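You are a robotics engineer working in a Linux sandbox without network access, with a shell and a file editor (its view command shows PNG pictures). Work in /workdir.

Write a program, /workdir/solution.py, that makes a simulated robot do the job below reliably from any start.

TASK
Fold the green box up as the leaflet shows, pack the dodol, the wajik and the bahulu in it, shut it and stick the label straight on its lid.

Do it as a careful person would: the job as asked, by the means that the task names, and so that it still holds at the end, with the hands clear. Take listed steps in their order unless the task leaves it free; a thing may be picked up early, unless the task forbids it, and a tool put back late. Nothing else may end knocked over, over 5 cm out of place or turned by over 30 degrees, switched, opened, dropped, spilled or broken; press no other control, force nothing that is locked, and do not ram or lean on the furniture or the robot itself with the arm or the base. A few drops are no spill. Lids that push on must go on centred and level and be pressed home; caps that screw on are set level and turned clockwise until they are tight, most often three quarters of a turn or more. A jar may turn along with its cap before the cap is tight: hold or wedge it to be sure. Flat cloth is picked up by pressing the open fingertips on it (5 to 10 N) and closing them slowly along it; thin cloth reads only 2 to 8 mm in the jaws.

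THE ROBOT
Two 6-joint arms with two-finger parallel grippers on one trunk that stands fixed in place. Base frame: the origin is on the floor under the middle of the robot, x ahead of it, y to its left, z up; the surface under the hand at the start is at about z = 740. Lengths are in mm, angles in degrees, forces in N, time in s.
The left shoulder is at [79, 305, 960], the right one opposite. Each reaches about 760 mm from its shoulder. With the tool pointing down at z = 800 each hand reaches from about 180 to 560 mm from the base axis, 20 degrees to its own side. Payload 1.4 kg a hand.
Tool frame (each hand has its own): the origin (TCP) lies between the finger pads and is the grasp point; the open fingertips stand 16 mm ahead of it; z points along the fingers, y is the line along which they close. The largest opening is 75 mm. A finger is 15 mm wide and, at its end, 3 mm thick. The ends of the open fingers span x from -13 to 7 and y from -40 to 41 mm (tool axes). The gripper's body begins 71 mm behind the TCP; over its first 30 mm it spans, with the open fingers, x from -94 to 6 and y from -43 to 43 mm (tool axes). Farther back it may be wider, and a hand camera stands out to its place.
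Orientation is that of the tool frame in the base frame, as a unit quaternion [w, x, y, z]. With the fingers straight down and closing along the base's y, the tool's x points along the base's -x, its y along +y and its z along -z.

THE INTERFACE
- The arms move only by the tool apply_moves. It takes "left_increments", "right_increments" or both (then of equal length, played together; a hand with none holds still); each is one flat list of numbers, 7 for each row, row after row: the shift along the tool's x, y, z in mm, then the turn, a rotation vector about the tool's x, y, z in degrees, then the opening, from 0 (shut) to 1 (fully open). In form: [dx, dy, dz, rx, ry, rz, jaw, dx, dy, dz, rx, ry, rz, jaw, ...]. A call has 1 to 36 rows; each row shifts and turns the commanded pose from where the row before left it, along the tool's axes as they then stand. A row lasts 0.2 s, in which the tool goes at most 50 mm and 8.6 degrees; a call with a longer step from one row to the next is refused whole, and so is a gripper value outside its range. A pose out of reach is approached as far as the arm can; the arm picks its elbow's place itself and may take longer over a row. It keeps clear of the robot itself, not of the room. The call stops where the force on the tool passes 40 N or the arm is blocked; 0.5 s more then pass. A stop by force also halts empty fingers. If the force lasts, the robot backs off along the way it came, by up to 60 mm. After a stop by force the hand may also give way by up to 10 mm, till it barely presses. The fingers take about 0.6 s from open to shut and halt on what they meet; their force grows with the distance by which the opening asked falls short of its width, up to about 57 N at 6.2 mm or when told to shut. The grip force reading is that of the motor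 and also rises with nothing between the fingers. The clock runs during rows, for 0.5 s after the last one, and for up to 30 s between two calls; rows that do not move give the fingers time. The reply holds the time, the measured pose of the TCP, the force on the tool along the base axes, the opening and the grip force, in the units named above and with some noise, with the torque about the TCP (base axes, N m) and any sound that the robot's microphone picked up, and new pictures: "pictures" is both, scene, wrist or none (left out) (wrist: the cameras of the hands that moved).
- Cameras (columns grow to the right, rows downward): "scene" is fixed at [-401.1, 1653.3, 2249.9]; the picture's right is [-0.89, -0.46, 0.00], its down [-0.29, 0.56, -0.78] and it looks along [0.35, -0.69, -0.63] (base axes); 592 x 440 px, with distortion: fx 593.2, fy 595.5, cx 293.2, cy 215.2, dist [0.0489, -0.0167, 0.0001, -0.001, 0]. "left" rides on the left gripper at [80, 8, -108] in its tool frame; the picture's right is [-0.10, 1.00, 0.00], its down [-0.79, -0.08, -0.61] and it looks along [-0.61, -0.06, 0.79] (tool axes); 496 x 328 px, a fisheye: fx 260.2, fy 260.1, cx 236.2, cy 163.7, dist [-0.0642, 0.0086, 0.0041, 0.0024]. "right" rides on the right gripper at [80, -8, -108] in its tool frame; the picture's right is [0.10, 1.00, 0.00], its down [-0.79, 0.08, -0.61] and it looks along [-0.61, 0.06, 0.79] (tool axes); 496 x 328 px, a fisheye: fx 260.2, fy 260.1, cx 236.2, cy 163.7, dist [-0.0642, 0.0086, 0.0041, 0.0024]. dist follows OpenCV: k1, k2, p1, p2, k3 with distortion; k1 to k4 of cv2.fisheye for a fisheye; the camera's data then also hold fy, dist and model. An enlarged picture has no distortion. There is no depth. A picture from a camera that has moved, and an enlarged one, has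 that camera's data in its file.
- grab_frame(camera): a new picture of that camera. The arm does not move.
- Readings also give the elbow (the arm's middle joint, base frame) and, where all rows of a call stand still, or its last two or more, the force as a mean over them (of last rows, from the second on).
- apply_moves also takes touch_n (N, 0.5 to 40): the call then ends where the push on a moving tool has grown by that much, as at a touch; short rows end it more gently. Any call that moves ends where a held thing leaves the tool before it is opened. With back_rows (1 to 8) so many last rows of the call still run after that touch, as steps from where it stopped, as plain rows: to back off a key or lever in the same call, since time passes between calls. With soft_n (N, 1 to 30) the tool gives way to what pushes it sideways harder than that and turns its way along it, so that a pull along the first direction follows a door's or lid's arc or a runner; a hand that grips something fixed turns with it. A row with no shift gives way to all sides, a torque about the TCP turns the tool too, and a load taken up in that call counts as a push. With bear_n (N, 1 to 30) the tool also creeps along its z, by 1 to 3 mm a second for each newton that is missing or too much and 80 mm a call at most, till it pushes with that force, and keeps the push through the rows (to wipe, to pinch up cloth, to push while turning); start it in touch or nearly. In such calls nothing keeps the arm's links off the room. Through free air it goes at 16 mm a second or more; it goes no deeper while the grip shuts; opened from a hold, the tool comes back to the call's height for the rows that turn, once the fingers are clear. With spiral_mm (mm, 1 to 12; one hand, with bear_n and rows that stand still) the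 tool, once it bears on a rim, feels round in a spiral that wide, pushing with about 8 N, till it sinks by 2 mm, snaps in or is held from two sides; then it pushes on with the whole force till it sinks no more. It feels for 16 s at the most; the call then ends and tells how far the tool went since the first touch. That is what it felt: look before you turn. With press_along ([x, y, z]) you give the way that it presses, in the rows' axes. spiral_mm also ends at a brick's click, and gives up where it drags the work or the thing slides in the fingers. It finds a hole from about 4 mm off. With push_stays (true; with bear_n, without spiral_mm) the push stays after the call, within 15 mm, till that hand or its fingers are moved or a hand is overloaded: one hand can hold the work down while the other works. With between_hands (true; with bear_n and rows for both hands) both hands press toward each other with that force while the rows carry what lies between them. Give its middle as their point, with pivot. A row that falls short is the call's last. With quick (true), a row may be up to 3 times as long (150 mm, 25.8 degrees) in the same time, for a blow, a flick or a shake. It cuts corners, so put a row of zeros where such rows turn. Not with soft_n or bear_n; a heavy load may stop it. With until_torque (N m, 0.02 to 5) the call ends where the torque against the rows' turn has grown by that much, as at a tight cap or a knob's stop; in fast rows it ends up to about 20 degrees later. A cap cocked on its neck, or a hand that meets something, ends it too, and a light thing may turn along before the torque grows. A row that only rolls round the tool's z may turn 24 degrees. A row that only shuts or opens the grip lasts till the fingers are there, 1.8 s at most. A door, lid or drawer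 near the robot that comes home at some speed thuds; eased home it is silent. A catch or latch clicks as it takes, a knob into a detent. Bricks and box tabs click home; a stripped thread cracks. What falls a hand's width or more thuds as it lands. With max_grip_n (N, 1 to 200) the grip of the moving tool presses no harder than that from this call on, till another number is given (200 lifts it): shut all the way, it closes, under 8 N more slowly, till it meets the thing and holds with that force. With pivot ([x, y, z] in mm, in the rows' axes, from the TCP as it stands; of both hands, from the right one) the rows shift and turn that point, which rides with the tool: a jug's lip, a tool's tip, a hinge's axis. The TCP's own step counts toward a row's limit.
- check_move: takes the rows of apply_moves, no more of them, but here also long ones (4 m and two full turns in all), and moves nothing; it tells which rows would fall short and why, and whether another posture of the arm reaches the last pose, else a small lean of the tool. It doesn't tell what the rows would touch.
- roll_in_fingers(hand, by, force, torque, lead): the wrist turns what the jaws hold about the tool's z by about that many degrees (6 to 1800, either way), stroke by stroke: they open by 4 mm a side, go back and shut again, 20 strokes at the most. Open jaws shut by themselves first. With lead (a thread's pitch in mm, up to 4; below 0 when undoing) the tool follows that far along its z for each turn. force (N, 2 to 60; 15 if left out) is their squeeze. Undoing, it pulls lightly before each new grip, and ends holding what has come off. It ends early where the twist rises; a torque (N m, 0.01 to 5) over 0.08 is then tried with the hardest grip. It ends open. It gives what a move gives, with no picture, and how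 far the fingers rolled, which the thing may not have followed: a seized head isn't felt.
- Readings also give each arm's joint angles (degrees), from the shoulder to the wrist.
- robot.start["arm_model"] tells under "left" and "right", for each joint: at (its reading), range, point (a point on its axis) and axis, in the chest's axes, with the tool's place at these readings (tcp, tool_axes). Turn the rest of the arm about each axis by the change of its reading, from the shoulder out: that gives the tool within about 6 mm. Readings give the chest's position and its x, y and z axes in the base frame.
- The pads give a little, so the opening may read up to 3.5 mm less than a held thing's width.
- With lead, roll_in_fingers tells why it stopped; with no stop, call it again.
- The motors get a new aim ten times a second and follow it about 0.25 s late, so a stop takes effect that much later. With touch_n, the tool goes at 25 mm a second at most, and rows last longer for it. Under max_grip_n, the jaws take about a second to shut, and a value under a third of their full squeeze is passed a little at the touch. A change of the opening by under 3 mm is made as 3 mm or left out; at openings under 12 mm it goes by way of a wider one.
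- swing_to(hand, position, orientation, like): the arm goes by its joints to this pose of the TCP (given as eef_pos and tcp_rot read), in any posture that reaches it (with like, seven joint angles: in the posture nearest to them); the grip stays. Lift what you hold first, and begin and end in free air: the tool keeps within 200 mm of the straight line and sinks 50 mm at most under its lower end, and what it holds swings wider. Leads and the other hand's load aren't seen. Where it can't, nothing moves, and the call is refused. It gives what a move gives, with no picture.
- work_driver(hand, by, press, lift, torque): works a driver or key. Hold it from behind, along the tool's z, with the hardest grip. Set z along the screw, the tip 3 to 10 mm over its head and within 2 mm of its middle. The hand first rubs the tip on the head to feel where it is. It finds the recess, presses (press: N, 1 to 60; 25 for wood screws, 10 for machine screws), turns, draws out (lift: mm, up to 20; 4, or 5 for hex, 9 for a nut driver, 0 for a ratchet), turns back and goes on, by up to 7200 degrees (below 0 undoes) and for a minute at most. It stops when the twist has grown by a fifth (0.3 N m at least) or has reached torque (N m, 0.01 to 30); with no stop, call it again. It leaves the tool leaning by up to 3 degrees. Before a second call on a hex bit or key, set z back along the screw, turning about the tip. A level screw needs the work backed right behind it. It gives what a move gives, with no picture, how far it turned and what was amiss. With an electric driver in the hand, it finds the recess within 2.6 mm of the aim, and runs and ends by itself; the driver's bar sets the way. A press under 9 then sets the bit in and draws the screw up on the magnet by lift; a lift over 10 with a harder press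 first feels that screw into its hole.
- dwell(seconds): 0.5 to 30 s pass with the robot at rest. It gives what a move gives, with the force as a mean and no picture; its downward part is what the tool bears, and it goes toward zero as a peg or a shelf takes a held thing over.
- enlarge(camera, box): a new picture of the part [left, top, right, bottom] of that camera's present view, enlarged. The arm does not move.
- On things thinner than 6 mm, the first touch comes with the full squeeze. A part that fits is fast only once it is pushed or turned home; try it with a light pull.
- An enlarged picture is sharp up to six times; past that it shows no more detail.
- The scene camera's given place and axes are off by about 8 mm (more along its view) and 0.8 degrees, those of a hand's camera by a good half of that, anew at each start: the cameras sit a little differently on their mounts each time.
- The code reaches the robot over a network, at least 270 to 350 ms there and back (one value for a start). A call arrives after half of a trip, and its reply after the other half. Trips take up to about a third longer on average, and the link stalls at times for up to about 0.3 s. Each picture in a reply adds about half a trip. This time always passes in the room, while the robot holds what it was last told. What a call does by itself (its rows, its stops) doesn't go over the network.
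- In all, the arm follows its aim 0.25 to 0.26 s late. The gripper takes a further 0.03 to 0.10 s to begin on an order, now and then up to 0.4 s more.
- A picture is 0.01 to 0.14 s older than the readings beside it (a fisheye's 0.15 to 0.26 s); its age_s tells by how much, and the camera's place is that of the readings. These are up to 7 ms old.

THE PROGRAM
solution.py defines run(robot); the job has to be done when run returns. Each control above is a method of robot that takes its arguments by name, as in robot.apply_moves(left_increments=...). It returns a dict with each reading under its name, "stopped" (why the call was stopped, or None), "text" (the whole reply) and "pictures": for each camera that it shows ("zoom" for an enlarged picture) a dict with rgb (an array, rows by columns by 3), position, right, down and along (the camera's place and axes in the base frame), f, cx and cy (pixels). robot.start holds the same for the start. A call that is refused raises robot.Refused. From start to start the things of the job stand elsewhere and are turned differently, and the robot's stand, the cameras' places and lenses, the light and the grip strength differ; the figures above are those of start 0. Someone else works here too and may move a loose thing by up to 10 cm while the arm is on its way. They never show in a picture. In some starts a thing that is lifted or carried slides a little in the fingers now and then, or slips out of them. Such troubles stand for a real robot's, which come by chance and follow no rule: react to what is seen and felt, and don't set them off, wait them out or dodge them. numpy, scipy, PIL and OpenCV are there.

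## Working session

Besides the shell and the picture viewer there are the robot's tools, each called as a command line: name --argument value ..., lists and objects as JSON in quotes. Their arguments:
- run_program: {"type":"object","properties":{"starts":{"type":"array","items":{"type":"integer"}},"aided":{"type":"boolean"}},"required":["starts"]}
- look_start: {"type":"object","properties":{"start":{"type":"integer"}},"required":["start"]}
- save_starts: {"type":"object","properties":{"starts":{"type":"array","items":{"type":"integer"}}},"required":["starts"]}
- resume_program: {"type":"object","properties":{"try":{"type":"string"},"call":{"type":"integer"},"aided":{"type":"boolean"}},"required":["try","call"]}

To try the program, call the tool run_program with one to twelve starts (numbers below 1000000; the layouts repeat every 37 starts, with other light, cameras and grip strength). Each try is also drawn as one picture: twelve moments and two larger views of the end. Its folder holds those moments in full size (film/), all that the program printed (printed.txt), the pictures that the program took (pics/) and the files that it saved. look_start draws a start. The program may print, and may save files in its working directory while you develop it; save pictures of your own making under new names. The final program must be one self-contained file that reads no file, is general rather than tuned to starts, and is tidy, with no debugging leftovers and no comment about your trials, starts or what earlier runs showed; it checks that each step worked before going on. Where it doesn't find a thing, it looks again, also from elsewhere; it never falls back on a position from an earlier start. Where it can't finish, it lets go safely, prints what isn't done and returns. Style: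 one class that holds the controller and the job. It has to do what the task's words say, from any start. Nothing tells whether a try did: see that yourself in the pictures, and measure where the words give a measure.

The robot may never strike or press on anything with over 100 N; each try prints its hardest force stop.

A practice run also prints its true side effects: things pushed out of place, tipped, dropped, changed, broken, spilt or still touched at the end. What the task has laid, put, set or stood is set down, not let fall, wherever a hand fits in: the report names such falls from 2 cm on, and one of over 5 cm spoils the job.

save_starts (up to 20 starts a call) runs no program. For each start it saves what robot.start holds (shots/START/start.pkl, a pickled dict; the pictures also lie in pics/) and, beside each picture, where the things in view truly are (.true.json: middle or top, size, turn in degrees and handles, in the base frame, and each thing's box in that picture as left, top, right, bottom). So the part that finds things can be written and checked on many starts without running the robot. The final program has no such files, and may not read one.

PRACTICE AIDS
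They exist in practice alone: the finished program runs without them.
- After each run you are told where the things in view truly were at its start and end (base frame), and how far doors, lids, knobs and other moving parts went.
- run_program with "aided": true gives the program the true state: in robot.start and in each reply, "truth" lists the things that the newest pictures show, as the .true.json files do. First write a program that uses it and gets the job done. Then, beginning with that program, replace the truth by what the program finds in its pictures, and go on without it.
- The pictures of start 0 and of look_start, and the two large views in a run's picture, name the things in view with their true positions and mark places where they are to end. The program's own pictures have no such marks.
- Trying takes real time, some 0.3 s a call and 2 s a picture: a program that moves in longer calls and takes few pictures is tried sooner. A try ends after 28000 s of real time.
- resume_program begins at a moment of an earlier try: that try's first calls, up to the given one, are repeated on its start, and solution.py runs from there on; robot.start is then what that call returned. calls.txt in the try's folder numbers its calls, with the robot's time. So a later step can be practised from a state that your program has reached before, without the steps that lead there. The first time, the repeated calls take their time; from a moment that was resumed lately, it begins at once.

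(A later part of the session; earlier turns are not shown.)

```bash
cd /workdir && cat src/30_plan.py
```

```text
    # ---------------------------------------------------------------- choosing how to do a step

    def step(self, title, run, costs, touch=(), held=False, **phases):
        """A step in the box frame. Its waypoints hold one pose for each of its variants."""
        last = dict(force=np.zeros(3), at=np.zeros(3), angles={})
        for way in sum(phases.values(), []):
            way.update({k: v for k, v in last.items() if way.get(k) is None})
            last = {k: way[k] for k in ("goal", "jaw", "force", "at", "angles")}
        ways = sum(phases.values(), [])
        ways = ways[:1] + [b for a, b in zip(ways, ways[1:]) if b["goal"] is not a["goal"] or b["jaw"] != a["jaw"]]
        s = SimpleNamespace(title=title, run=run, phases=phases, touch=touch, held=held, holders=None, variety=2 + 4 * held, disturbs=(),
                            goals=np.stack([way["goal"] for way in ways], 1),
                            slabs=[self.slabs(way["angles"]) for way in ways],
                            jaws=np.tile([float(way["jaw"]) for way in ways], (len(costs), 1)),
                            forces=np.array([way["force"] for way in ways], float),
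                            at=np.stack([np.broadcast_to(way["at"], (len(costs), 3)) for way in ways], 1))
        s.gaps = {h: np.min([self.gap(self.hand_balls(h, s.goals[:, k], s.jaws[:, k]), slabs, touch)
                             for k, slabs in enumerate(s.slabs)], 0) for h in HANDS}
        s.costs = {h: costs - np.minimum(s.gaps[h], 8) for h in HANDS}
        return s

    def holders(self, step):
        """The ways in which fingertips, shut or spread, can press the box to the table while a step is done."""
        if step.holders is None:
            spots = [(x, y, 2 * HALF_CARD) for x in (-135, -115, -80, -45, -15, 15, 45, 80, 115, 135) for y in (-40, -18, 18, 40)]
            spots += [(-SIDE[h] * 95, y, WALL + 2 * HALF_CARD) for h in HANDS for y in (-14, 6)
                      if self.flap_angle(h + " inner") > 165 and h + " outer" not in step.touch]
            grips = [(0, tilt, jaw) for tilt in (0, 14, -14, 27, -27) for jaw in (45, 70)] + [(0, 0, 0)]
            grips += [(tilt * sin(way), tilt * cos(way), 0) for tilt in (14, 28) for way in range(0, 360, 45)]
            spot, roll, grip = choices(range(len(spots)), range(0, 360, 30), range(len(grips)))
            places, tilts, jaws = np.array(spots)[spot], np.array(grips)[grip] * (1, 1, 0), np.array(grips)[grip, 2]
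            at = np.c_[-6.3 * np.sign(tilts[:, 1].round()), 2.7 * np.sign(tilts[:, 0].round()), 0 * jaws]
            goals, on_top = placed(spin(Z, roll) @ spin(Y, 180) @ spin(tilts, -1.0), places, at), places[:, 2] > WALL
            span = abs(goals[:, :2, 1]) * jaws[:, None] / 2
            left, right = (86 if any(h + " outer" in slabs for slabs in step.slabs) else 155 for h in HANDS)
            good = np.where(on_top, span[:, 0] < 1, ((places[:, :2] - span > (-left, -47)) & (places[:, :2] + span < (right, 47))).all(1))
            gaps = np.where(good, 99.0, 0)
            slabs = {(name, slab[0].round().tobytes()): slab for s in step.slabs[::2] for name, slab in s.items()}
            for key in list(slabs)[::-1]:
                k = np.flatnonzero(gaps > 2)
                balls = self.hand_balls("left", shift(Z * 12 * on_top[k, None]) @ goals[k], jaws[k])
                gaps[k] = np.minimum(gaps[k], self.gap(balls, {key: slabs[key]}))
            good = gaps > 2
            costs = norm(tilts) / 5 * (1 + 2 * on_top) + 4 * on_top + abs(places[:, 1]) / 14 - np.minimum(gaps, 8)
            step.holders = SimpleNamespace(
                variety=8, touch=(), goals=np.stack([shift(0, 0, 35) @ goals, goals], 1)[good],
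                slabs=[step.slabs[0], slabs], jaws=np.c_[jaws, jaws][good], forces=np.array([0 * Z, (4 - HOLD) * Z]),
                at=np.stack([at, at], 1)[good], gaps=dict.fromkeys(HANDS, gaps[good]), costs=dict.fromkeys(HANDS, costs[good]))
        return step.holders

    def variants(self, step, h, place, margin, count, bias=None):
        """Some of the variants of a step that a hand can do with the box at a place, the best first."""
        index = np.flatnonzero(step.gaps[h] > 0)
        for keys in ([0], [len(step.forces) // 2, -1], slice(None)):
            if not len(index):
                return []
            q, spare = self.motor_angles(h, place @ step.goals[index][:, keys])
            good = (spare.min(1) > 2 + margin / 2) & (abs(np.diff(q, axis=1)).max((1, 2), initial=0) < 200)
            index, q, spare = index[good], q[good], spare[good].min(1)
        costs = step.costs[h][index] - np.minimum(spare, 10)
        ranks = costs + self.random.uniform(0, step.variety, len(costs))
        if bias is not None:
            ranks += bias[index]
        order, found = np.argsort(ranks), []
        for part in np.split(order, range(count, len(order), count))[:4]:
            if len(found) >= count / 2 or not len(part):
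                break
            push = self.torques(self.arms[h], q[part], step.forces @ place[:3, :3].T, step.at[index[part]])
            body = self.body(h, q[part], step.jaws[index[part]], push)
            room = self.room(body, step.touch).min(1)
            arm = carry(inv(place), body[:, :, 1, len(self.hand):])
            for k, slabs in enumerate(step.slabs):
                for frame, low, high in slabs.values():
                    room = np.minimum(room, box_distance(carry(inv(frame), arm[:, k]), low, high).min(1) - 42)
            found += [SimpleNamespace(step=step, hand=h, index=index[v], body=body[i], holder=None,
                                      cost=costs[v] - min(room[i], 15)) for i, v in enumerate(part) if room[i] > margin]
        return sorted(found, key=lambda job: job.cost)

    def arrange(self, step, place, margin=0):
        """The best way to do a step with the box at a place, or None."""
        jobs = []
        for h in HANDS:
            found = self.variants(step, h, place, margin, 12)[:12]
            if found and step.held:
                spots = self.holders(step).goals[:, 1]
                twists = np.array([abs(np.cross(step.goals[job.index, :, :3, 3] - spots[:, None, :3, 3], step.forces)[..., 2]).max(1)
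                                   for job in found])
                twists = np.maximum(twists - 8 * step.holders.jaws[:, 0], 0)
                twists = twists / 45 + 199 * (twists > TWIST)
                middle = np.mean([job.body[:, 1, len(self.fingers):len(self.hand)] for job in found], (0, 1, 2))
                away = np.minimum(norm(carry(place @ spots, (-30, 0, -130)) - middle), 260)
                holders = [holder for bias in (twists.min(0) - away / 8, -away / 4)
                           for holder in self.variants(step.holders, OTHER[h], place, margin, 24, bias)[:24]]
                if not holders:
                    continue
                bodies = np.array([holder.body[1] for holder in holders])[:, None]
                for job, twist in zip(found, twists):
                    gaps = self.apart(job.body[::3], bodies).min(1)
                    costs = (np.array([holder.cost + twist[holder.index] for holder in holders])
                             - np.minimum(gaps, 15) + 199 * (gaps < margin))
                    job.holder, job.cost = holders[costs.argmin()], job.cost + costs.min()
                found = [job for job in found if job.cost < 110 and self.apart(job.body[:, None], job.holder.body).min() > margin]
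            jobs += found
        return min(jobs, key=lambda job: job.cost, default=None)

    def prospects(self, step, places):
        """For many places of the box, the reach that the arms have to spare for a step at best."""
        best = np.full(len(places), -99.0)
        for h in HANDS:
            index = self.random.permutation(np.flatnonzero(step.gaps[h] > 0))[:30]
            k, v = choices(range(len(places)), index)
            spare, count = np.full(len(k), 99.0), len(step.forces)
            for key in (count * 2 // 3, 0, count // 2, count - 1):
                if len(k):
                    goals = places[k] @ step.goals[v, key]
                    trunk = box_distance(carry(goals, self.hand[-8:, :3]), *PLATE).min(-1) - 45
                    spare = np.min([spare, self.motor_angles(h, goals)[1], trunk], 0)
                    k, v, spare = k[spare > 4], v[spare > 4], spare[spare > 4]
            np.maximum.at(best, k, spare)
        return best

    # ---------------------------------------------------------------- doing a step

    def begin(self, job):
        """Brings the hands to a step, with a last look at the box from where it is done."""
        h, holder, planned = job.hand, job.holder, self.box
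        self.reach(h, planned @ job.step.goals[job.index, 0], job.step.jaws[job.index, 0], job.body)
        view = self.shoot(h)
        fit = self.look(h, view=view)
        job.place = self.eye(view) @ inv(fit.eye) if fit else self.box
        if norm(carry(job.place, self.edges.points) - carry(planned, self.edges.points)).max() > 25:
            raise Snag("the box is not where it was")
        if holder:
            above, goal = self.box @ holder.step.goals[holder.index]
            self.travel(holder.hand, above, holder.step.jaws[holder.index, 0])
            self.move({holder.hand: [shift(0, 0, 7) @ goal, to(goal, force=-3 * Z, at=holder.step.at[holder.index, 1], rows=2),
                                     to(force=-15 * Z, rows=2)]}, 15)
            job.hold = np.clip(15 + HOLD - self.reply[holder.hand + "_wrist_force"][2], 10, HOLD)
        self.touched, job.slip = True, np.eye(4)

    def play(self, job, phase, scale=1.0, **options):
        """Does one phase of a step. The holder pushes back, and a pinching hand keeps the box from turning about it."""
        ways = [dict(way, goal=job.place @ way["goal"][job.index] @ job.slip, force=job.place[:3, :3] @ way["force"] * scale,
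                     at=np.broadcast_to(way["at"], (len(way["goal"]), 3))[job.index]) for way in job.step.phases[phase]]
        plans = {job.hand: ways}
        if job.holder:
            spot = self.arms[job.holder.hand].goal[:3, 3]
            for way in ways if "pinch" in job.step.phases else ():
                way["twist"] = 0.75 * np.cross(spot - way["goal"][:3, 3], way["force"])[2]
            plans[job.holder.hand] = [to(force=-job.hold * Z - row[1][:3] * (0.5, 0.5, 0)) for row in self.expand(job.hand, ways, 14)]
        self.move(plans, 14, **options)

    def bend(self, job):
        """Plays the phases that bend creases, learning how stiff these are and holding where told, and lets go."""
        scale = 1.0
        for phase, seconds in job.step.holds.items():
            self.play(job, phase, scale)
            scale, before = np.clip(scale * (1 + 0.8 * self.lack(job.hand)), 0.7, 1.5), scale
            if seconds:
                effort = self.arms[job.hand].effort * scale / before
                self.move({job.hand: to(force=effort[:3], twist=effort[6], rows=2)})
                self.wait(seconds)
        self.play(job, "leave", scale)
        self.end(job)

    def end(self, job):
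        if job.holder:
            h = job.holder.hand
            self.move({h: [to(force=0 * Z, rows=2), shift(0, 0, 40) @ self.arms[h].goal]})

    def recover(self, snag):
        """Lets go after a step that went wrong and draws both hands back."""
        print("trying again:", snag)
        for h in HANDS:
            a = self.arms[h]
            self.move({h: to(force=0 * Z, jaw=max(self.width(h), 30), rows=3)}, max_grip_n=200)
            self.resync(h)
            if a.goal[2, 3] < TABLE + 130:
                ways = [a.goal @ shift(0, 0, -50), shift(0, 0, 45) @ a.goal @ shift(0, 0, -30), shift(0, 0, 60) @ a.goal]
                spare = self.motor_angles(h, np.array(ways))[1]
                if spare.max() > 0:
                    self.move({h: ways[np.argmax(spare > 0)]}, 12)
        self.touched = True

    # ---------------------------------------------------------------- moving the box

    def box_room(self, places):
        """What the box has to spare from each thing about it and from the table's edge, at these places."""
        poses = np.array(list(self.folded().values()))[self.edges.panel]
        points = (poses[:, :3, :3] @ self.edges.points[..., None])[..., 0] + poses[:, :3, 3]
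        points = points[np.unique((points / 24).round(), axis=0, return_index=True)[1]]
        points = points[norm(np.maximum(abs(points[:, :2] - (0, 40)) - (70, 60), 0)) > 0].astype(np.float32)
        gaps = [box_distance(carry((inv(frame) @ places).astype(np.float32), points), *np.float32([low, high])).min(-1) - 12
                for frame, low, high in (*self.obstacles.values(), (np.eye(4), *PLATE))]
        floor = carry(places, np.c_[self.panels["floor"].outline, np.zeros(4)])
        weight = carry(places, points.mean(0))[..., 0]
        return np.stack([*gaps, floor[..., 0].min(-1) - self.table_edge + 25, weight - self.table_edge - 60], -1)

    def slide_map(self):
        """A grid of places for the box, how far it has to slide to each, and each one's predecessor on the way."""
        middle = np.array([0, 50 * cos(min(self.angles["back"], 90)), 0])
        x, y, yaw = *carry(self.box, middle)[:2], heading(self.box)
        axes = (x + 20 * np.arange(-((x - 200) // 20), 1 + max(540 - x, 0) // 20),
                y + 20 * np.arange(-(max(y + 180, 0) // 20), 1 + max(180 - y, 0) // 20), yaw + 8.0 * np.arange(-16, 17))
        grid = np.stack(choices(*axes), -1)
        places, start = planar(*grid.T) @ shift(-middle), norm(grid - (x, y, yaw)).argmin()
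        room = np.vstack([self.box_room(part) for part in np.array_split(places, 12)])
        free = np.flatnonzero((room >= np.minimum(room[start] - 2, 0)).all(1))
        room = room[free].min(1)
        i, j = cKDTree(grid[free] / (20, 20, 8)).query_pairs(1.8, output_type="ndarray").T
        lengths = norm((grid[free[i]] - grid[free[j]]) * (1, 1, 2)) * (1 + np.clip(12 - room[i], 0, 30) / 12)
        far, before = dijkstra(coo_matrix((lengths, (i, j)), (len(free),) * 2), False, np.searchsorted(free, start), True)
        return places[free], far + 3 * np.clip(15 - room, 0, 30), before

    def slide_job(self, grips, way):
        """The best of some grips with which a hand can take the box along a way, or along most of it."""
        jobs = []
        for job in grips:
            h, grip = job.hand, job.step.goals[job.index, -2]
            q, spare = self.motor_angles(h, np.stack([way, shift(0, 0, 55) @ way]) @ grip)
            body = self.body(h, q[0], 40)
            jumps = abs(np.diff(q[0], axis=0, prepend=q[0, :1])).max(1)
            count = np.cumprod((spare.min(0) > 3) & (jumps < 100) & (self.room(body) > 0)).sum()
            if count > 1:
                jobs.append(SimpleNamespace(**{**vars(job), "body": np.concatenate([job.body, body[:count]]), "way": way[:count]}))
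                if count == len(way):
                    break
        return max(jobs, key=lambda job: len(job.way), default=None)

    def shift_for(self, steps):
        """A job that slides the box to where some of these steps can be done, or toward such a place."""
        grips = sorted((job for step in self.handles() for h in HANDS for job in self.variants(step, h, self.box, 0, 30)),
                       key=lambda job: job.cost)
        if not grips:
            return None
        places, far, before = self.slide_map()
        some = np.flatnonzero(np.isfinite(far) & (before >= 0))
        some = some[np.argsort(self.random.exponential(1, len(some)) * (far[some] + 100) ** 2)[:260]]
        if not len(some):
            return None
        spare = np.array([self.prospects(step, places[some]) for step in steps])
        aims = np.array([next(iter(step.after)) for step in steps])
        worth = sum(np.where(spare[aims == aim].max(0) > 4, 120 + 4 * np.minimum(spare[aims == aim].max(0), 20), 0) for aim in set(aims))
        jobs, tries = [], 0
        for k in np.argsort(far[some] - worth):
            hopeful = [step for step, margin in zip(steps, spare[:, k]) if margin > 4]
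            tries += len(hopeful)
            if any(self.arrange(step, places[some[k]], 5) for step in hopeful):
                path = [some[k]]
                while before[path[0]] >= 0:
                    path.insert(0, before[path[0]])
                job = self.slide_job(grips, places[path])
                if job and len(job.way) == len(path):
                    return job
                jobs += [(len(path) - 1.3 * len(job.way), job)] if job else []
            if len(jobs) > 5 or tries > 150:
                break
        return min(jobs, key=lambda pair: pair[0])[1] if jobs else None

    def slide(self, job):
        self.begin(job)
        self.pinch(job)
        grip = job.step.phases["pinch"][-1]["goal"][job.index] @ job.slip
        self.move({job.hand: [to(place @ grip, force=-1.5 * Z) for place in job.way[1:]] + [to(rows=2)]}, 16)
        job.place = job.way[-1]
        self.box_places.append(np.r_[job.place[:2, 3], heading(job.place)])
        self.adjust()
        self.play(job, "leave")
```

```bash
cd /workdir && cat src/40_fold.py ex/dev.py ex/x2.py
```

```text
    # ---------------------------------------------------------------- folding

    @staticmethod
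    def set_by(rest, angle, seconds=0):
        """Where a crease rests after it has been held at an angle."""
        slack = YIELD * np.exp(-seconds / CREEP)
        return min(rest, SET_SHARE * (angle + slack)) if angle < -slack else max(rest, SET_SHARE * (angle - slack))

    def moment(self, name, angle, rest=None):
        """The moment (N mm) that holds a crease at an angle."""
        return CREASE * self.panels[name].length * (angle - self.set_by(self.angles[name] if rest is None else rest, angle))

    def flap_angle(self, name):
        return self.angles[name] + (self.angles[name.replace("inner", "top")] if "inner" in name else 0)

    @staticmethod
    def flap_at(name, angle):
        """The crease angles that turn a flap. An inner wall turns about two creases."""
        return {name: angle / 2, name.replace("inner", "top"): angle / 2} if "inner" in name else {name: angle}

    def ears(self, name):
        return [child for child, panel in self.panels.items() if panel.parent == name and "ear" in child]

    def kin(self, name):
        """The panels that fingers may touch when they take a flap."""
        return [name, self.panels[name].parent, *self.ears(name)]

    def lever_step(self, name, top):
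        """One finger presses on a flat flap's crease, the other takes its edge, and the hand tips it up."""
        panel, (length, spots) = self.panels[name], FLAPS[name]
        spot, flip, lean = choices(spots, (1, -1), (0, 8, -8))
        crease, x = panel.hinge + panel.axis * spot[:, None] + Z * HALF_CARD, panel.axis * flip[:, None]
        turns = aimed(-Z * cos(lean[:, None]) + x * sin(lean[:, None]), x)
        outward = np.sign(turns[:, :, 1] @ panel.way)
        rest = max(self.flap_angle(name), 0)
        depth = length * sin(rest)

        def on(angle, along, up=0, jaw=None, share=1.0, **more):
            heel = along * (np.exp(1j * np.radians(angle)) if along > 0 else 1)
            span = length * np.exp(1j * np.radians(angle)) - heel
            jaw = jaw or np.sqrt(abs(span) ** 2 - depth ** 2)
            tilt = np.degrees(np.angle(span) - np.arcsin(depth / abs(span))) - 3
            at = np.c_[-6.3 * np.sign(lean), -outward * jaw / 2, 0 * lean]
            goal = placed(spin(panel.axis, tilt) @ turns, crease + panel.way * heel.real + Z * (heel.imag + up), at)
            return to(goal, jaw=jaw, at=at * (1, share, 1), angles={name: angle}, **more)

        start, share = length * cos(rest) + 6.5 - OPEN, self.random.uniform(0.5, 0.75)
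        lift = [on(rest + top * t, min(start + 2.5, -3) * (1 - t)) for t in np.linspace(0, 1, 7)[1:]]
        step = self.step(
            "lever " + name, self.lever, abs(lean) / 1.5, self.kin(name),
            above=[on(rest, start, 50, OPEN)], near=[on(rest, start, 9, OPEN)],
            press=[on(rest, start, 0, OPEN, 0.2, force=-3 * Z, rows=2), to(rows=2),
                   on(rest, start, 0, OPEN, share, force=-LEVER_PRESS * Z, rows=2), on(rest, start + 2.5, share=share, rows=4)],
            lift=lift, leave=[on(rest + top, -6, 0, OPEN, force=0 * Z, rows=2), on(rest + top / 2, -8, 8, OPEN), on(rest + 8, start, 60, OPEN)])
        step.phases["lift"] = [dict(way, jaw=0) for way in [dict(step.phases["press"][-1], rows=2), *lift]]
        step.seconds = 14 * (top < 40)
        step.after, step.disturbs = {name: self.set_by(rest, rest + top, step.seconds)}, self.ears(name)
        return step

    def lever(self, job):
        self.begin(job)
        self.play(job, "near")
        self.settle(job.hand)
        self.play(job, "press", max_grip_n=200)
        self.play(job, "lift", max_grip_n=self.random.uniform(9, 12.5))
        if job.step.seconds:
            self.wait(job.step.seconds)
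        self.play(job, "leave", max_grip_n=200)

    def pinch_ways(self, name, spots, leans, angle=90.0, depth=30.0):
        """Waypoints that close a hand on a raised flap and stand it at an angle; the grip on it; the costs."""
        panel, rest = self.panels[name], self.flap_angle(name)
        length = FLAPS[name][0]
        spot, flip, lean = choices(spots, (1, -1), leans)
        x = panel.axis * flip[:, None]
        turns = aimed(-panel.way * cos(lean[:, None]) + x * sin(lean[:, None]), x)
        outward = -np.sign(turns[:, 2, 1])
        frame = self.folded(self.flap_at(name, angle))[name]

        def at_edge(a, deep, jaw, clear=0, **more):
            edge = carry(self.folded(self.flap_at(name, a))[name], panel.hinge + panel.way * length + panel.axis * spot[:, None])
            at = np.c_[-6.3 * np.sign(lean), outward * (jaw / 2 - clear), 0 * lean]
            return to(placed(frame[:3, :3] @ turns, edge - frame[:3, :3] @ panel.way * deep, at), jaw=jaw,
                      angles=self.flap_at(name, a), **more)

        def tip_up(rest, before):
            deep = min(depth, length * sin(rest) + 1)
            span = lambda a: deep / np.tan(np.radians(a + 90 - angle))
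            wide = min(span(rest) + 24, OPEN)
            ways = [at_edge(rest, before, wide, 7, force=0 * Z), at_edge(rest, deep, wide, 7)]
            ways += [at_edge(a, deep, min(span(a) + 4, wide - 6), -1.5, force=-PINCH_PRESS * Z, rows=2)
                     for a in np.linspace(rest, angle, 2 + int((angle - rest) / 11))[:-1]]
            ways.append(at_edge(angle, deep, 0, rows=3))
            return ways + tip_up(self.set_by(rest, angle), 12) if deep < depth - 4 and before < 0 else ways

        if rest < angle - 22:
            ways = tip_up(rest, -22)
        else:
            slant = depth * np.tan(np.radians(min(rest - angle, 55)))
            ways = [at_edge(rest, deep, 36 + abs(slant), 18 + max(slant, 0)) for deep in (-22, depth)]
            ways.append(at_edge(angle, depth, 0, rows=3))
        return ways, inv(frame) @ ways[-1]["goal"], abs(lean) / 5 + abs(angle - 90) / 8

    def pinch(self, job):
        self.play(job, "pinch", max_grip_n=200)
        if self.width(job.hand) > 7:
            raise Snag("the flap is not in the fingers")
        planned = self.arms[job.hand].goal
        off = self.where(job.hand)[:3, 3] - planned[:3, 3]
        job.place, job.slip = shift(off * (1, 1, 0)) @ job.place, shift(planned[2, :3] * off[2])

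    def letting_go(self, name, grip, angles):
        frame = self.folded(angles)[name]
        along = frame[:3, :3] @ self.panels[name].way
        return [to(frame @ grip, jaw=0, angles=angles, force=0 * Z), to(jaw=34, rows=2), to(shift(along * 55) @ frame @ grip)]

    def fold_step(self, name, peak, seconds, angle):
        """A hand pinches a raised flap and bends it over, against the table."""
        ways, grip, costs = self.pinch_ways(name, FLAPS[name][1], (0, 15, -15, 30, -30, 42, -42), angle)
        rest = self.set_by(self.flap_angle(name), peak - 15 * ("inner" in name), seconds)

        def at(a):
            angles = self.flap_at(name, a)
            frame = self.folded(angles)[name]
            moment = self.moment(name, angles[name]) * (a > rest)
            hinge = carry(inv(grip), self.panels[name].hinge + self.panels[name].axis * (grip[:, :3, 3] @ self.panels[name].axis)[:, None, None])
            lever = (inv(frame @ grip)[:, :3, :3] @ self.panels[name].way) * -moment / PINCH_PRESS
            return to(frame @ grip, jaw=0, angles=angles, force=-PINCH_PRESS * Z, at=hinge[:, 0] + lever)

        loose = max(min(angle, rest + 35), rest)
        step = self.step(
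            f"fold {name} {peak}", self.fold, costs, self.kin(name), above=ways[:1], pinch=ways[1:],
            over=[at(a) for a in np.linspace(angle, peak, 2 + int((peak - angle) / 14))[1:]],
            back=[at(a) for a in np.linspace(peak, loose, 2 + int((peak - loose) / 20))[1:]],
            leave=self.letting_go(name, grip, self.flap_at(name, loose)))
        step.seconds, step.after = seconds, self.flap_at(name, rest)
        step.disturbs = self.ears(name)
        return step

    def fold(self, job):
        self.begin(job)
        self.pinch(job)
        self.play(job, "over")
        if job.step.seconds:
            self.wait(job.step.seconds)
        self.play(job, "back")
        self.play(job, "leave")

    def handles(self):
        """Grips on the standing flaps, by which the box can be slid."""
        steps = []
        for name, (_, spots) in FLAPS.items():
            parent = self.folded()[self.panels[name].line[-2 - ("inner" in name)]]
            if self.flap_angle(name) > 30 and parent[2, 2] > cos(12):
                for angle in (90, 70) if self.flap_angle(name) < 70 else (90,):
                    ways, grip, costs = self.pinch_ways(name, spots, (0, 17, -17, 32, -32), angle)
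                    steps.append(self.step("slide by " + name, self.slide, costs, self.kin(name), above=ways[:1], pinch=ways[1:],
                                           leave=self.letting_go(name, grip, self.flap_at(name, angle))))
                    steps[-1].after = self.flap_at(name, self.set_by(self.flap_angle(name), angle, 8))
        return steps

    def against(self, name, angles, turns, points):
        """Poses in which shut fingers lie against the outer face of a panel, and how far they had to give way."""
        panel, frame = self.panels[name], self.folded(angles)[name]
        goals = pose(turns, carry(frame, points))
        balls, radii = carry(inv(frame) @ goals, self.fingers[:, :3]), self.fingers[:, 3]
        inside = (balls[..., :2] @ panel.normals.T < panel.limits + radii[:, None]).all(-1)
        depth = np.where(inside, balls[..., 2] + radii, 0).max(-1)
        goals = shift(-frame[:3, 2] * depth[:, None]) @ goals
        goals[:, 2, 3] = np.maximum(goals[:, 2, 3], 8)
        return goals, depth

    def push_step(self, name, peak, seconds):
        """Shut fingers push a standing flap over, while the other hand holds the box."""
        panel, rest = self.panels[name], self.angles[name]
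        if "ear" in name:
            radius, spots = 38, (86 * np.sign(panel.outline[0, 1]) * panel.axis[1],)
        else:
            radius, spots = FLAPS[name][0] - 16, FLAPS[name][1]
        turns, tilts = uprights((14, 28, 40))
        k, spot, follow = choices(range(len(turns)), spots, (0, 0.45) if "ear" in name else (0,))
        axis = self.folded()[name][:3, :3] @ panel.axis
        points = (panel.hinge + panel.way * radius + panel.axis * spot[:, None]) * (1, 1, 0)
        after = self.set_by(rest, peak, seconds)
        depths = []

        def at(a, clear=0, up=0, share=None):
            goals, depth = self.against(name, {name: a}, spin(axis, follow * (a - peak)) @ turns[k], points)
            normal = self.folded({name: a})[name][:3, 2]
            depths.append(depth)
            force = self.moment(name, a) if share is None else self.moment(name, peak) * share
            return to(shift(Z * up - unit(normal * (1, 1, 0.01)) * clear) @ goals, jaw=0, angles={name: a}, force=normal * force / radius)

        start, angles = [at(rest, 14, 65), at(rest, 14)], np.linspace(rest, peak, 10)
        over = [at(a) for a in angles]
        step = self.step(
            "push " + name, self.push, tilts[k] / 5 + np.max(depths, 0) / 3, (name,), True, above=start[:1],
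            first=start[1:] + over[:6], second=over[6:8], third=over[8:],
            leave=[at(after + (peak - after) * t, share=t) for t in (0.66, 0.33, 0)] + [at(after - 4, 8, share=0), at(after - 4, 8, 65, 0)])
        step.holds, step.after = dict(first=0, second=0, third=seconds), {name: after}
        return step

    def push(self, job):
        self.begin(job)
        self.bend(job)

    def linked(self, name, grip, angles, rests, press=0.0):
        """A waypoint for a hand that holds a panel and bends the parallel creases that lead to it."""
        frames, axis = self.folded(angles), self.panels[name].axis
        rests.update({k: self.set_by(rest, angles[k]) for k, rest in rests.items()})
        hinges = np.array([carry(frames[k], self.panels[k].hinge) for k in rests])
        moments = np.array([self.moment(k, angles[k], rest) for k, rest in rests.items()])
        levers, goal = np.cross(axis, hinges[-1] - hinges), frames[name] @ grip
        force = np.linalg.solve(levers.T @ levers + 150 * np.eye(3), levers.T @ (moments - moments[-1]) - 150 * press * Z)
        point = hinges[-1] + np.cross(force, axis) * moments[-1] / max(force @ force, 4) + axis * (goal[:, :3, 3] @ axis)[:, None]
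        return to(goal, jaw=0, angles=angles, force=force, at=carry(inv(goal), point[:, None])[:, 0])

    def tuck_step(self, title, slope, routes):
        """A hand takes the tuck and by it bends the back wall and the lid.

        A route is a time to hold and its stops: the angles of back wall and lid, and how steeply the tuck stands.
        """
        rests = {name: self.angles[name] for name in ("back", "lid", "tuck")}
        here = np.array([rests["back"], rests["lid"], slope])

        def angles(back, lid, slope):
            return {"back": back, "lid": lid, "tuck": slope - back - lid}

        def through(seconds, *stops):
            nonlocal here
            stops = np.array([here, *stops])
            here = stops[-1]
            ways = [self.linked("tuck", grip, angles(*stop), rests) for a, b in zip(stops, stops[1:])
                    for stop in np.linspace(a, b, 2 + int(norm(b - a) / 26))[1:]]
            rests.update({name: self.set_by(rest, angles(*here)[name], seconds) for name, rest in rests.items()})
            return ways

        ways, grip, costs = self.pinch_ways("tuck", (0, 28, -28, 52, -52), (0, 14, -14, 28, -28), angles(*here)["tuck"], 34)
        phases = {name: through(*route) for name, route in routes.items()}
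        after = {name: rests[name] for name in ("back", "lid")}
        leave = through(0, (*after.values(), np.clip(sum(rests.values()), slope - 10, slope + 20)))
        step = self.step(title, self.bend_by_pinch, costs + abs(slope - 90) / 8, ("tuck",), True, above=ways[:1], pinch=ways[1:],
                         **phases, leave=leave + self.letting_go("tuck", grip, angles(*here)))
        step.after, step.disturbs = after, ["tuck", *self.ears("back")]
        step.holds = {name: route[0] for name, route in routes.items()}
        return step

    def lid_step(self, slope):
        """Pushes the tuck along the table, so that back wall and lid buckle up and the lid is bent backward."""
        routes = dict(lift=(4, (62, 6, slope + 15)), down=(0, (12, -12, slope), (26, -40, slope))) if self.angles["lid"] > -20 else {}
        return self.tuck_step("lid back", slope, dict(routes, first=(0, (58, -87, slope)), second=(12, (86, -119, slope))))

    def back_step(self, slope, high):
        """Bends the back wall over the floor, with the lid for a strut."""
        return self.tuck_step("back wall", slope, dict(first=(0, (100, -58, (slope + high) / 2)), second=(0, (126, -62, high)),
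                                                       third=(WALL_TIME, (149, -70, high))))

    def bend_by_pinch(self, job):
        self.begin(job)
        self.pinch(job)
        self.bend(job)

    def raise_step(self, side, slope):
        """A hand pinches an inner wall and stands its outer wall up."""
        name, outer = side + " inner", side + " outer"
        ways, grip, costs = self.pinch_ways(name, (0, 22, -22), (0, 15, -15, 30, -30))
        fold = self.flap_angle(name)

        def at(a, top):
            return {outer: a, **self.flap_at(name, top - a)}

        rests = {k: self.angles[k] for k in (outer, name)}
        over = [self.linked(name, grip, at(92 * t, 90 + (slope - 90) * t), rests, 7) for t in np.linspace(0, 1, 8)[1:]]
        rest = self.set_by(0, 92, 4)
        step = self.step(
            "raise " + side, self.bend_by_pinch, costs + (120 - slope) / 3, (name,), True, above=ways[:1], pinch=ways[1:],
            first=over[:3], second=over[3:5], third=over[5:], leave=self.letting_go(name, grip, at(rest + 4, min(rest + fold, slope))))
        step.holds, step.after = dict(first=0, second=0, third=4), {outer: rest}
        return step

    def roll_step(self, side, deep):
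        """One finger rolls the inner wall in, the other backs the outer wall, and both squeeze the tabs home."""
        name, outer = side + " inner", side + " outer"
        panel, fold, start = self.panels[name], self.flap_angle(name), self.angles[outer]
        spot, flip, lean, tilt = choices((0, 12, -12, 24, -24), (1, -1), (0, 12, -12, 24, -24), (25, 15))
        x = panel.axis * flip[:, None]
        turns = aimed(-Z * cos(lean[:, None]) + x * sin(lean[:, None]), x)
        inward = -np.sign(turns[:, :, 1] @ panel.way)

        def at(a, bent, radius, jaw, share, force, clear=0, up=0, **more):
            angles = {outer: a, **self.flap_at(name, bent)}
            frame = self.folded(angles)[name]
            point = carry(frame, (panel.hinge + panel.way * radius + panel.axis * spot[:, None]) * (1, 1, 0))
            tip = np.c_[-6.3 * np.sign(lean), inward * (jaw / 2 + 2.7 * (a + bent < 170)), 0 * lean]
            goal = placed(spin(panel.axis, -tilt * share) @ turns, point + panel.way * clear + Z * up, tip)
            return to(goal, jaw=jaw, angles=angles, at=tip, force=frame[:3, 2] * force * (1 if jaw > 50 else Z), **more)

        step = self.step(
            "roll " + side, self.roll, abs(lean) / 4 + abs(spot) / 7 + (25 - tilt) / 3, (name, outer, side + " top", f"{side} front ear", f"{side} back ear"), True,
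            above=[at(start, fold, 38, 66, 1, 0, 14, 45)],
            over=[at(start, fold, 38, 66, 1, 0, 14), at((start + 80) / 2, fold + 8, 38, 66, 1, 1.5), at(80, max(fold + 16, 60), 38, 66, 1, 2.5),
                  at(85, max(fold + 20, 80), 38, 66, 1, 4), at(88, 100, 38, 66, 1, 5)],
            down=[at(90, 104, 38, 46, 1, 5, rows=3), at(90, 120, 38, 43, 0.6, 5, rows=2), at(90, 136, 40, 37, 0.3, 5, rows=2),
                  at(90, 152, 40, 28, 0, 5, rows=2), at(90, 166, (40 + deep) / 2, 20, 0, 4, rows=2), at(90, 174, deep, 14, 0, 2, rows=2)],
            squeeze=[at(90, 180, deep, 10, 0, 0), to(jaw=0, force=-4 * Z, rows=4)],
            leave=[to(jaw=30, force=0 * Z, rows=2), at(90, 180, deep, 30, 0, 0, -10, 75)])
        step.after = {outer: 90, **self.flap_at(name, 180)}
        return step

    def roll(self, job):
        self.begin(job)
        for phase in ("over", "down", "squeeze", "leave"):
            self.play(job, phase, max_grip_n=200)
        self.end(job)

    def flap_steps(self, name, enough, peak=0, seconds=0):
        """The steps, each with its rank, that bring a flap nearer to standing."""
        angle = self.flap_angle(name)
        if angle > enough:
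            return []
        if angle < 13:
            return [(rank, self.lever_step, name, top) for rank, top in ((2, 48), (4, 38), (12, 28))]
        steps = [(0, self.fold_step, name, peak, seconds, tilt) for tilt in (90, 72)]
        if angle < 38:
            steps += [(rank, self.fold_step, name, top, 0, tilt) for rank, top in ((3, 110), (3.5, 92)) for tilt in (90, 72)]
        else:
            steps.append((1, self.push_step, name, peak, seconds))
        return steps

    def folding_steps(self):
        """The steps that can come next, each with its rank. There are none once the tray stands."""
        a, steps = self.angles, []

        def inners(enough):
            return [step for h in HANDS if a[h + " outer"] < 20 for step in self.flap_steps(h + " inner", enough, 115, 0)]

        if a["back"] < 13:
            steps = inners(35) + self.flap_steps("front", 79, 150, WALL_TIME) + self.flap_steps("tuck", 76, 152, FLAP_TIME)
            steps += [step for h in HANDS for step in self.flap_steps(h + " wing", 82, 152, FLAP_TIME)]
        if all(a[h + " outer"] < 20 for h in HANDS):
            if not steps and a["lid"] > -45:
                steps = [(0, self.lid_step, slope) for slope in (90, 104, 78)]
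            if not steps and a["back"] < 79:
                steps = [(0, self.back_step, *slopes) for slopes in ((84, 116), (100, 112), (70, 100), (84, 100))]
            steps = steps or self.flap_steps("front", 79, 150, WALL_TIME)
        steps = steps or [(0, self.push_step, name, 143, 10) for name in a
                                        if "ear" in name and a[name] < 73 and a[name.split()[0] + " outer"] < 20]
        for side in HANDS if not steps else ():
            if a[side + " outer"] < 40:
                steps += [(0, self.raise_step, side, slope) for slope in (120, 100)]
            elif self.flap_angle(side + " inner") < 170:
                steps += [(0, self.roll_step, side, 48), (1, self.roll_step, side, 36)]
        return [(rank, make(*args)) for rank, make, *args in steps]

    def advance(self, steps):
        """Does the best of some steps that can be done. Where there is no good one, it moves the box."""
        ranked = sorted(((rank + 3 * self.failures.get(step.title, 0), step) for rank, step in steps), key=lambda s: s[0])

        def first(steps):
            return next(filter(None, (self.arrange(step, self.box) for step in steps)), None)

        job = (first(step for rank, step in ranked if rank < 10) or self.shift_for([step for rank, step in steps if rank < 10])
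               or first(step for rank, step in ranked if rank >= 10))
        if not job:
            raise Snag("no step can be done with the box where it is")
        before = dict(self.angles)
        try:
            job.step.run(job)
        except Snag as snag:
            self.recover(snag)
        self.inspect(job.hand, job.step.after, job.step.disturbs)
        if hasattr(job, "way"):
            self.failures = {}
        elif all(abs(self.angles[name] - before[name]) < 3 for name in job.step.after):
            self.failures[job.step.title] = self.failures.get(job.step.title, 0) + 1

import os, pickle, re, time, traceback
np.set_printoptions(precision=1, suppress=True, linewidth=220)
START = int(re.findall(r'start(\d+)', os.getcwd() + 'start0')[0])
OUT = open('out.txt', 'w', buffering=1)
def short(k): return ''.join(w[0] for w in k.split()) if ' ' in k else k
def say(*a): __import__('builtins').print(*a, file=OUT)
class Spy:
    def __init__(s, robot):
        s.r, s.start, s.n, s.truth, s.Refused = robot, robot.start, 0, {}, robot.Refused
        s.note(robot.start)
    def note(s, r):
        s.fresh = {t['name']: t for t in r.get('truth', [])}; s.truth.update(s.fresh)
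        for k, v in r.items():
            if ('sound' in k or 'heard' in k or 'micro' in k): say('   SOUND', k, v)
            if 'out of reach' in k: say('   STOPPED', k, v)
        if r.get('stopped'): say('   STOPPED', r['stopped'])
        return r
    def __getattr__(s, k):
        f = getattr(s.r, k)
        def g(**kw): s.n += 1; return s.note(f(**kw))
        return g
class Dev(Packer):
    def __init__(s, robot):
        s.views = []; super().__init__(Spy(robot))
    def now(s, n): return s.robot.truth.get('green box ' + {'front': 'front wall', 'back': 'back wall', 'tuck': 'tuck flap'}.get(n, n.replace('inner', 'inner wall').replace('outer', 'outer wall').replace('top', 'wall top').replace('wing', 'lid wing')), {}).get('now', 0.0)
    def cheat(s):
        for n in list(s.panels)[1:]: s.angles[n] = s.now(n)
    def state(s, tag, *hs):
        o = f"[{s.robot.n}] {tag} t={s.reply['t']}"
        B = s.box
        for h in hs:
            M = s.where(h); o += f" | {h[0]} tip{carry(inv(B), M[:3, 3])} err{(M[:3, 3] - s.arms[h].goal[:3, 3]) @ B[:3, :3]} F{s.reply[h + '_wrist_force'] @ B[:3, :3]} w{s.width(h)}"
        tr = s.robot.fresh.values()
        say(o, *[f"B{t['centre'][0]:.0f},{t['centre'][1]:.0f},{t['centre'][2]:.0f},{t['yaw']:.0f},{t['tilt']}" for t in tr if t['name'] == 'green box'],
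            *[''.join(w[0] for w in t['name'].split()[2:]) + '=%.1f' % t['now'] for t in sorted(tr, key=lambda t: t['name']) if 'now' in t and abs(t['now']) > .5])
    def look(s, h, view=None, guesses=({},)):
        view = view or s.shoot(h); t = time.time(); n = len(s.box_places)
        a0, u0, b0 = dict(s.angles), dict(s.unsure), s.box_places[-1:]; f = super().look(h, view, guesses)
        s.views.append(dict(h=h, n=s.robot.n, reply={k: v for k, v in s.reply.items() if k not in ('pictures', 'text')}, camera=view.camera, q=view.q, truth=dict(s.robot.truth), angles=a0, unsure=u0, guesses=guesses, learnt={k: s.arms[k].learnt for k in HANDS}, box=b0, arms=view.arms, fit=f and dict(eye=f.eye, normal=f.normal, pull=f.pull), place=len(s.box_places) - 1))
        say(f"  look {h} [{s.robot.n}]", 'NONE' if f is None else f"hits {f.hits} {f.share:.2f} misfit {s.looks[-1].misfit:.0f} place {s.box_places[-1]} {'NEW' * (len(s.box_places) > n)} " + ' '.join(f'{short(k)}={v:.0f}({s.now(k):.0f})~{f.doubt[k]:.1f}' for k, v in f.angles.items() if abs(v - s.now(k)) > 3 or k in guesses[0]), f'{time.time() - t:.1f}s')
        return f
    def dump(s):
        pickle.dump(dict(views=s.views, start={k: v for k, v in s.robot.start.items()}, learnt={h: s.arms[h].learnt for h in HANDS}), open('log.pkl', 'wb'))
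def run(robot):
    p = Dev(robot)
    try: experiment(p)
    except Exception: say(traceback.format_exc())
    p.dump()
def _begin(s, job):
    g = job.step.goals[job.index, 0]
    say(f"=== {job.step.title} by {job.hand} t={s.reply['t']} cost {job.cost:.0f} along {g[:3, 2] * 10} box {s.box_places[-1]}", 'to %s' % np.r_[job.way[-1, :2, 3], heading(job.way[-1])] if hasattr(job, 'way') else ''); Packer.begin(s, job)
def _play(s, job, phase, scale=1.0, **o):
    Packer.play(s, job, phase, scale, **o); s.state(f'{phase} x{scale:.2f}', job.hand, *([job.holder.hand] if job.holder else []))
Dev.begin, Dev.play = _begin, _play
def _recover(s, e): say('SNAG', e); Packer.recover(s, e)
Dev.recover = _recover
def print(*a): pass

def truth_obstacles(p):
    T = p.robot.truth; off = np.eye(4)
    t = T.get('green box')
    if t: off = p.box @ inv(planar(*t['centre'][:2], t['yaw'])); off = shift(p.box[0, 3] - t['centre'][0], p.box[1, 3] - t['centre'][1], 0)
    for k in ('dodol', 'wajik', 'bahulu'):
        if k in T: p.obstacles[k] = (off @ planar(*T[k]['centre'][:2], T[k]['yaw']), np.array([-23, -42.5, 0]), np.array([23, 42.5, 18]))
    if 'label' in T:
        L = off @ planar(*T['label']['centre'][:2], T['label']['yaw'])
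        p.obstacles['feeder'] = (L, np.array([-60, -18, 0]), np.array([60, 104, 76]))
        p.obstacles['label'] = (L, np.array([-30, -40, 70]), np.array([30, 40, 78]))
    p.obstacles['leaflet'] = (planar(720, 0, 0) @ swing(np.zeros(3), Y, 25.), np.array([0, -150, 0]), np.array([60, 150, 220]))
    p.table_edge = 120
def start_up(p):
    views = {h: p.prepare(h, p.robot.start['pictures'][h]) for h in HANDS}
    for h in HANDS:
        a = p.arms[h]
        if 'err' in vars(p.robot.r): a.mean[12:18] = a.learnt[12:18] = p.robot.r.err[h][12:18] + p.random.normal(0, 1, 6) * np.repeat((.08, .5), 3); a.weight[12:18, 12:18] = np.diag(np.repeat((.1, .6), 3) ** -2.)
        else: say(p.fit_mount(views[h]))
        p.look(h, view=views[h])
    truth_obstacles(p)
    for h in HANDS: p.park(OTHER[h]); p.calibrate(h, 9); say(p.arms[h].learnt)
    truth_obstacles(p); t = p.robot.truth['green box']; p.offset = p.box @ inv(planar(*t['centre'][:2], t['yaw']))
def checkpoint(p, k):
    if 'err' in vars(p.robot.r):
        v, p.views = p.views, []; log = p.robot.r.__dict__.pop('log', None)
        pickle.dump((p.__dict__ | dict(robot=None), p.robot.r, p.robot.n), open(f'ck{k}.pkl', 'wb')); p.views = v; p.robot.r.log = log
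    else: pickle.dump((p.__dict__ | dict(robot=None, views=[]), p.robot.start, p.robot.truth, p.robot.n), open(f'ck{k}_call{p.robot.n}.pkl', 'wb')); p.dump()
def true_place(s):
    t = s.robot.truth['green box']; M = s.offset @ planar(*t['centre'][:2], t['yaw']); return np.r_[M[:2, 3], heading(M)]
def _inspect(s, h, after, disturbed=()):
    ok = Packer.inspect(s, h, after, disturbed); off = wrap(s.box_places[-1] - true_place(s))
    bad = {n: (round(s.angles[n]), round(s.now(n))) for n in list(s.panels)[1:] if 'top' not in n and abs(s.flap_angle(n) - s.now(n) - (s.now(n.replace('inner', 'top')) if 'inner' in n else 0)) > 9}
    if norm(off * (1, 1, 3)) > 12: bad['place'] = off
    if bad or not ok: say('   INSPECT', ok, bad)
    if bad: s.cheat(); s.unsure = dict.fromkeys(s.unsure, 2.); s.box_places.append(true_place(s)); s.adjust(); s.touched = True; s.look(h)
    return ok
Dev.inspect = _inspect
def experiment(p, first=0):
    if not first: start_up(p)
    snags = 0
    for k in range(int(first), int(first) + STEPS):
        checkpoint(p, k) if first != .1 or k else 0; t = time.time(); steps = p.folding_steps()
        if not steps: say('TRAY DONE'); break
        say(f'steps {k} {time.time() - t:.1f}s', [s.title for r, s in steps][:6])
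        try: p.advance(steps)
        except Exception as e:
            if not isinstance(e, Snag): say(traceback.format_exc())
            snags += 1
            try: p.recover(e); p.inspect('left', {})
            except Exception: say(traceback.format_exc())
        if snags > 4 or sum(p.failures.values()) > 6 or p.reply['t'] > LIMIT: break
LIMIT, STEPS = 800, 52
```

```bash
cd /workdir && sed -n 108,182p src/20_vision.py
```

```text
        local = inv(eye)
        pixels = project(view.camera, carry(local, points))
        height, width = view.light.shape
        usable &= (abs(pixels - (width / 2, height / 2)) < (width / 2 - 4, height / 2 - 4)).all(1)
        usable &= unit(carry(local, points))[:, 2] > 0.55
        index = np.flatnonzero(usable)
        index = index[~self.hidden(eye[:3, 3], points[index], poses, self.arm_balls(view, eye @ inv(self.eye(view))))]
        points, outward, pixels = points[index], outward[index], pixels[index]
        across = unit(project(view.camera, carry(local, points + np.cross(up[index], outward))) - pixels)[:, ::-1] * (1, -1)
        across *= np.sign(dot(project(view.camera, carry(local, points + outward)) - pixels, across))[:, None]
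        offsets = np.arange(-reach - 3.5, reach + 3.6, 0.5)
        line = pixels[:, None] + across[:, None] * offsets[:, None]
        green, light = sample(view.green, line), sample(view.light, line)
        inside, beyond = green[:, :-10], green[:, 10:]
        is_green = inside > 0.17 * light[:, :-10] + 3
        colour = (green[:, 3:-7] - green[:, 7:-3]) / np.maximum(inside, 8)
        shade = abs(light[:, 3:-7] - light[:, 7:-3]) / (light[:, :-10] + light[:, 10:] + 10) * 2
        on_green = (beyond > 0.17 * light[:, 10:] + 3) & (np.minimum(green[:, 7:-3], green[:, 8:-2]) > 0.15 * light[:, 7:-3])
        found, strength = peak(is_green * np.where(on_green, np.minimum(shade * 1.5, shade * 0.3 + 0.2), colour),
                               offsets[5:-5], reach)
        return SimpleNamespace(index=index, points=points, across=across, target=pixels + across * found[:, None],
                               off=found, strength=strength, poses=poses)

    def fit_box(self, view, eye, guess, spread, reaches):
        """Fits the camera's pose (box frame) and the creases to a view.

        spread: how far the box (shift, yaw) and the camera (turn, shift) may be off.
        """
        names, free = list(self.panels), self.unsure
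        columns = [names.index(name) for name in free]
        prior = np.r_[spread[0], spread[0], spread[1], [spread[2]] * 3, [spread[3]] * 3, list(free.values())] ** -2.0
        x, start = np.zeros(len(prior)), eye

        def state():
            return (inv(planar(*x[:3], 0)) @ start @ motion(x[3:9]),
                    {name: guess.get(name, self.angles[name]) + d for name, d in zip(free, x[9:])})

        for reach in reaches:
            eye, angles = state()
            e = self.find_edges(view, eye, angles, reach)
            good = e.strength > 0.14
            index, points, across, off = e.index[good], e.points[good], e.across[good], e.off[good]
            local = carry(inv(eye), points)
            slope = np.stack([dot(project(view.camera, local + d * 0.1) - project(view.camera, local), across) * 10
                              for d in np.eye(3)], -1)
            in_box = slope @ eye[:3, :3].T
            parts = [in_box[:, :2], np.radians(np.cross(points, in_box)[:, 2:]),
                     -np.radians(np.cross(local, slope)), -slope]
            for name, column in zip(free, columns):
                panel, place = self.panels[name], e.poses[column]
                parts.append((np.radians(np.cross(points - carry(place, panel.hinge), in_box) @ (place[:3, :3] @ panel.axis))
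                              * self.moved_by[self.edges.panel[index], column])[:, None])
            jacobian, change = np.hstack(parts), np.zeros(len(x))
            trust = np.clip(e.strength[good] / 0.5, 0.25, 1) ** 2 * np.where(self.edges.crease[index] > 0, 0.3, 1)
            for scale in (reach, reach / 2, reach / 3, reach / 4, reach / 4):
                weight = trust / (1 + ((off - jacobian @ change) / scale) ** 2) ** 2 / max(1, reach / 2) ** 2
                normal, pull = jacobian.T @ (jacobian * weight[:, None]), jacobian.T @ (weight * off)
                change = np.linalg.solve(normal + np.diag(prior), pull - prior * x)
            x = x + change
        eye, angles = state()
        normal, pull = normal[3:, 3:], pull[3:] - normal[3:] @ change
        creases = np.linalg.inv(normal[6:, 6:] + np.diag(prior[9:]))
        hit = np.zeros(len(e.index), bool)
        hit[good] = abs(off - jacobian @ change) < 1.3
        doubt = np.diag(np.linalg.inv(jacobian.T @ (jacobian * weight[:, None]) + np.diag(prior))) ** 0.5
        return SimpleNamespace(
            eye=eye, angles=angles, moved=x[:3], doubt=dict(zip(free, doubt[9:])), place_doubt=doubt[:3],
            hits=hit.sum(), share=hit.mean() if len(hit) else 0.0, score=hit.sum() - 0.7 * (~hit).sum(), edges=e, hit=hit,
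            seen={name: hit[(self.edges.panel[e.index] == k) & (self.edges.crease[e.index] == 0)] for k, name in enumerate(names)},
            normal=normal[:6, :6] - normal[:6, 6:] @ creases @ normal[6:, :6],
            pull=pull[:6] - normal[:6, 6:] @ creases @ (pull[6:] - prior[9:] * x[9:]))

    # ---------------------------------------------------------------- learning the arms

    def fit_mount(self, view):
```

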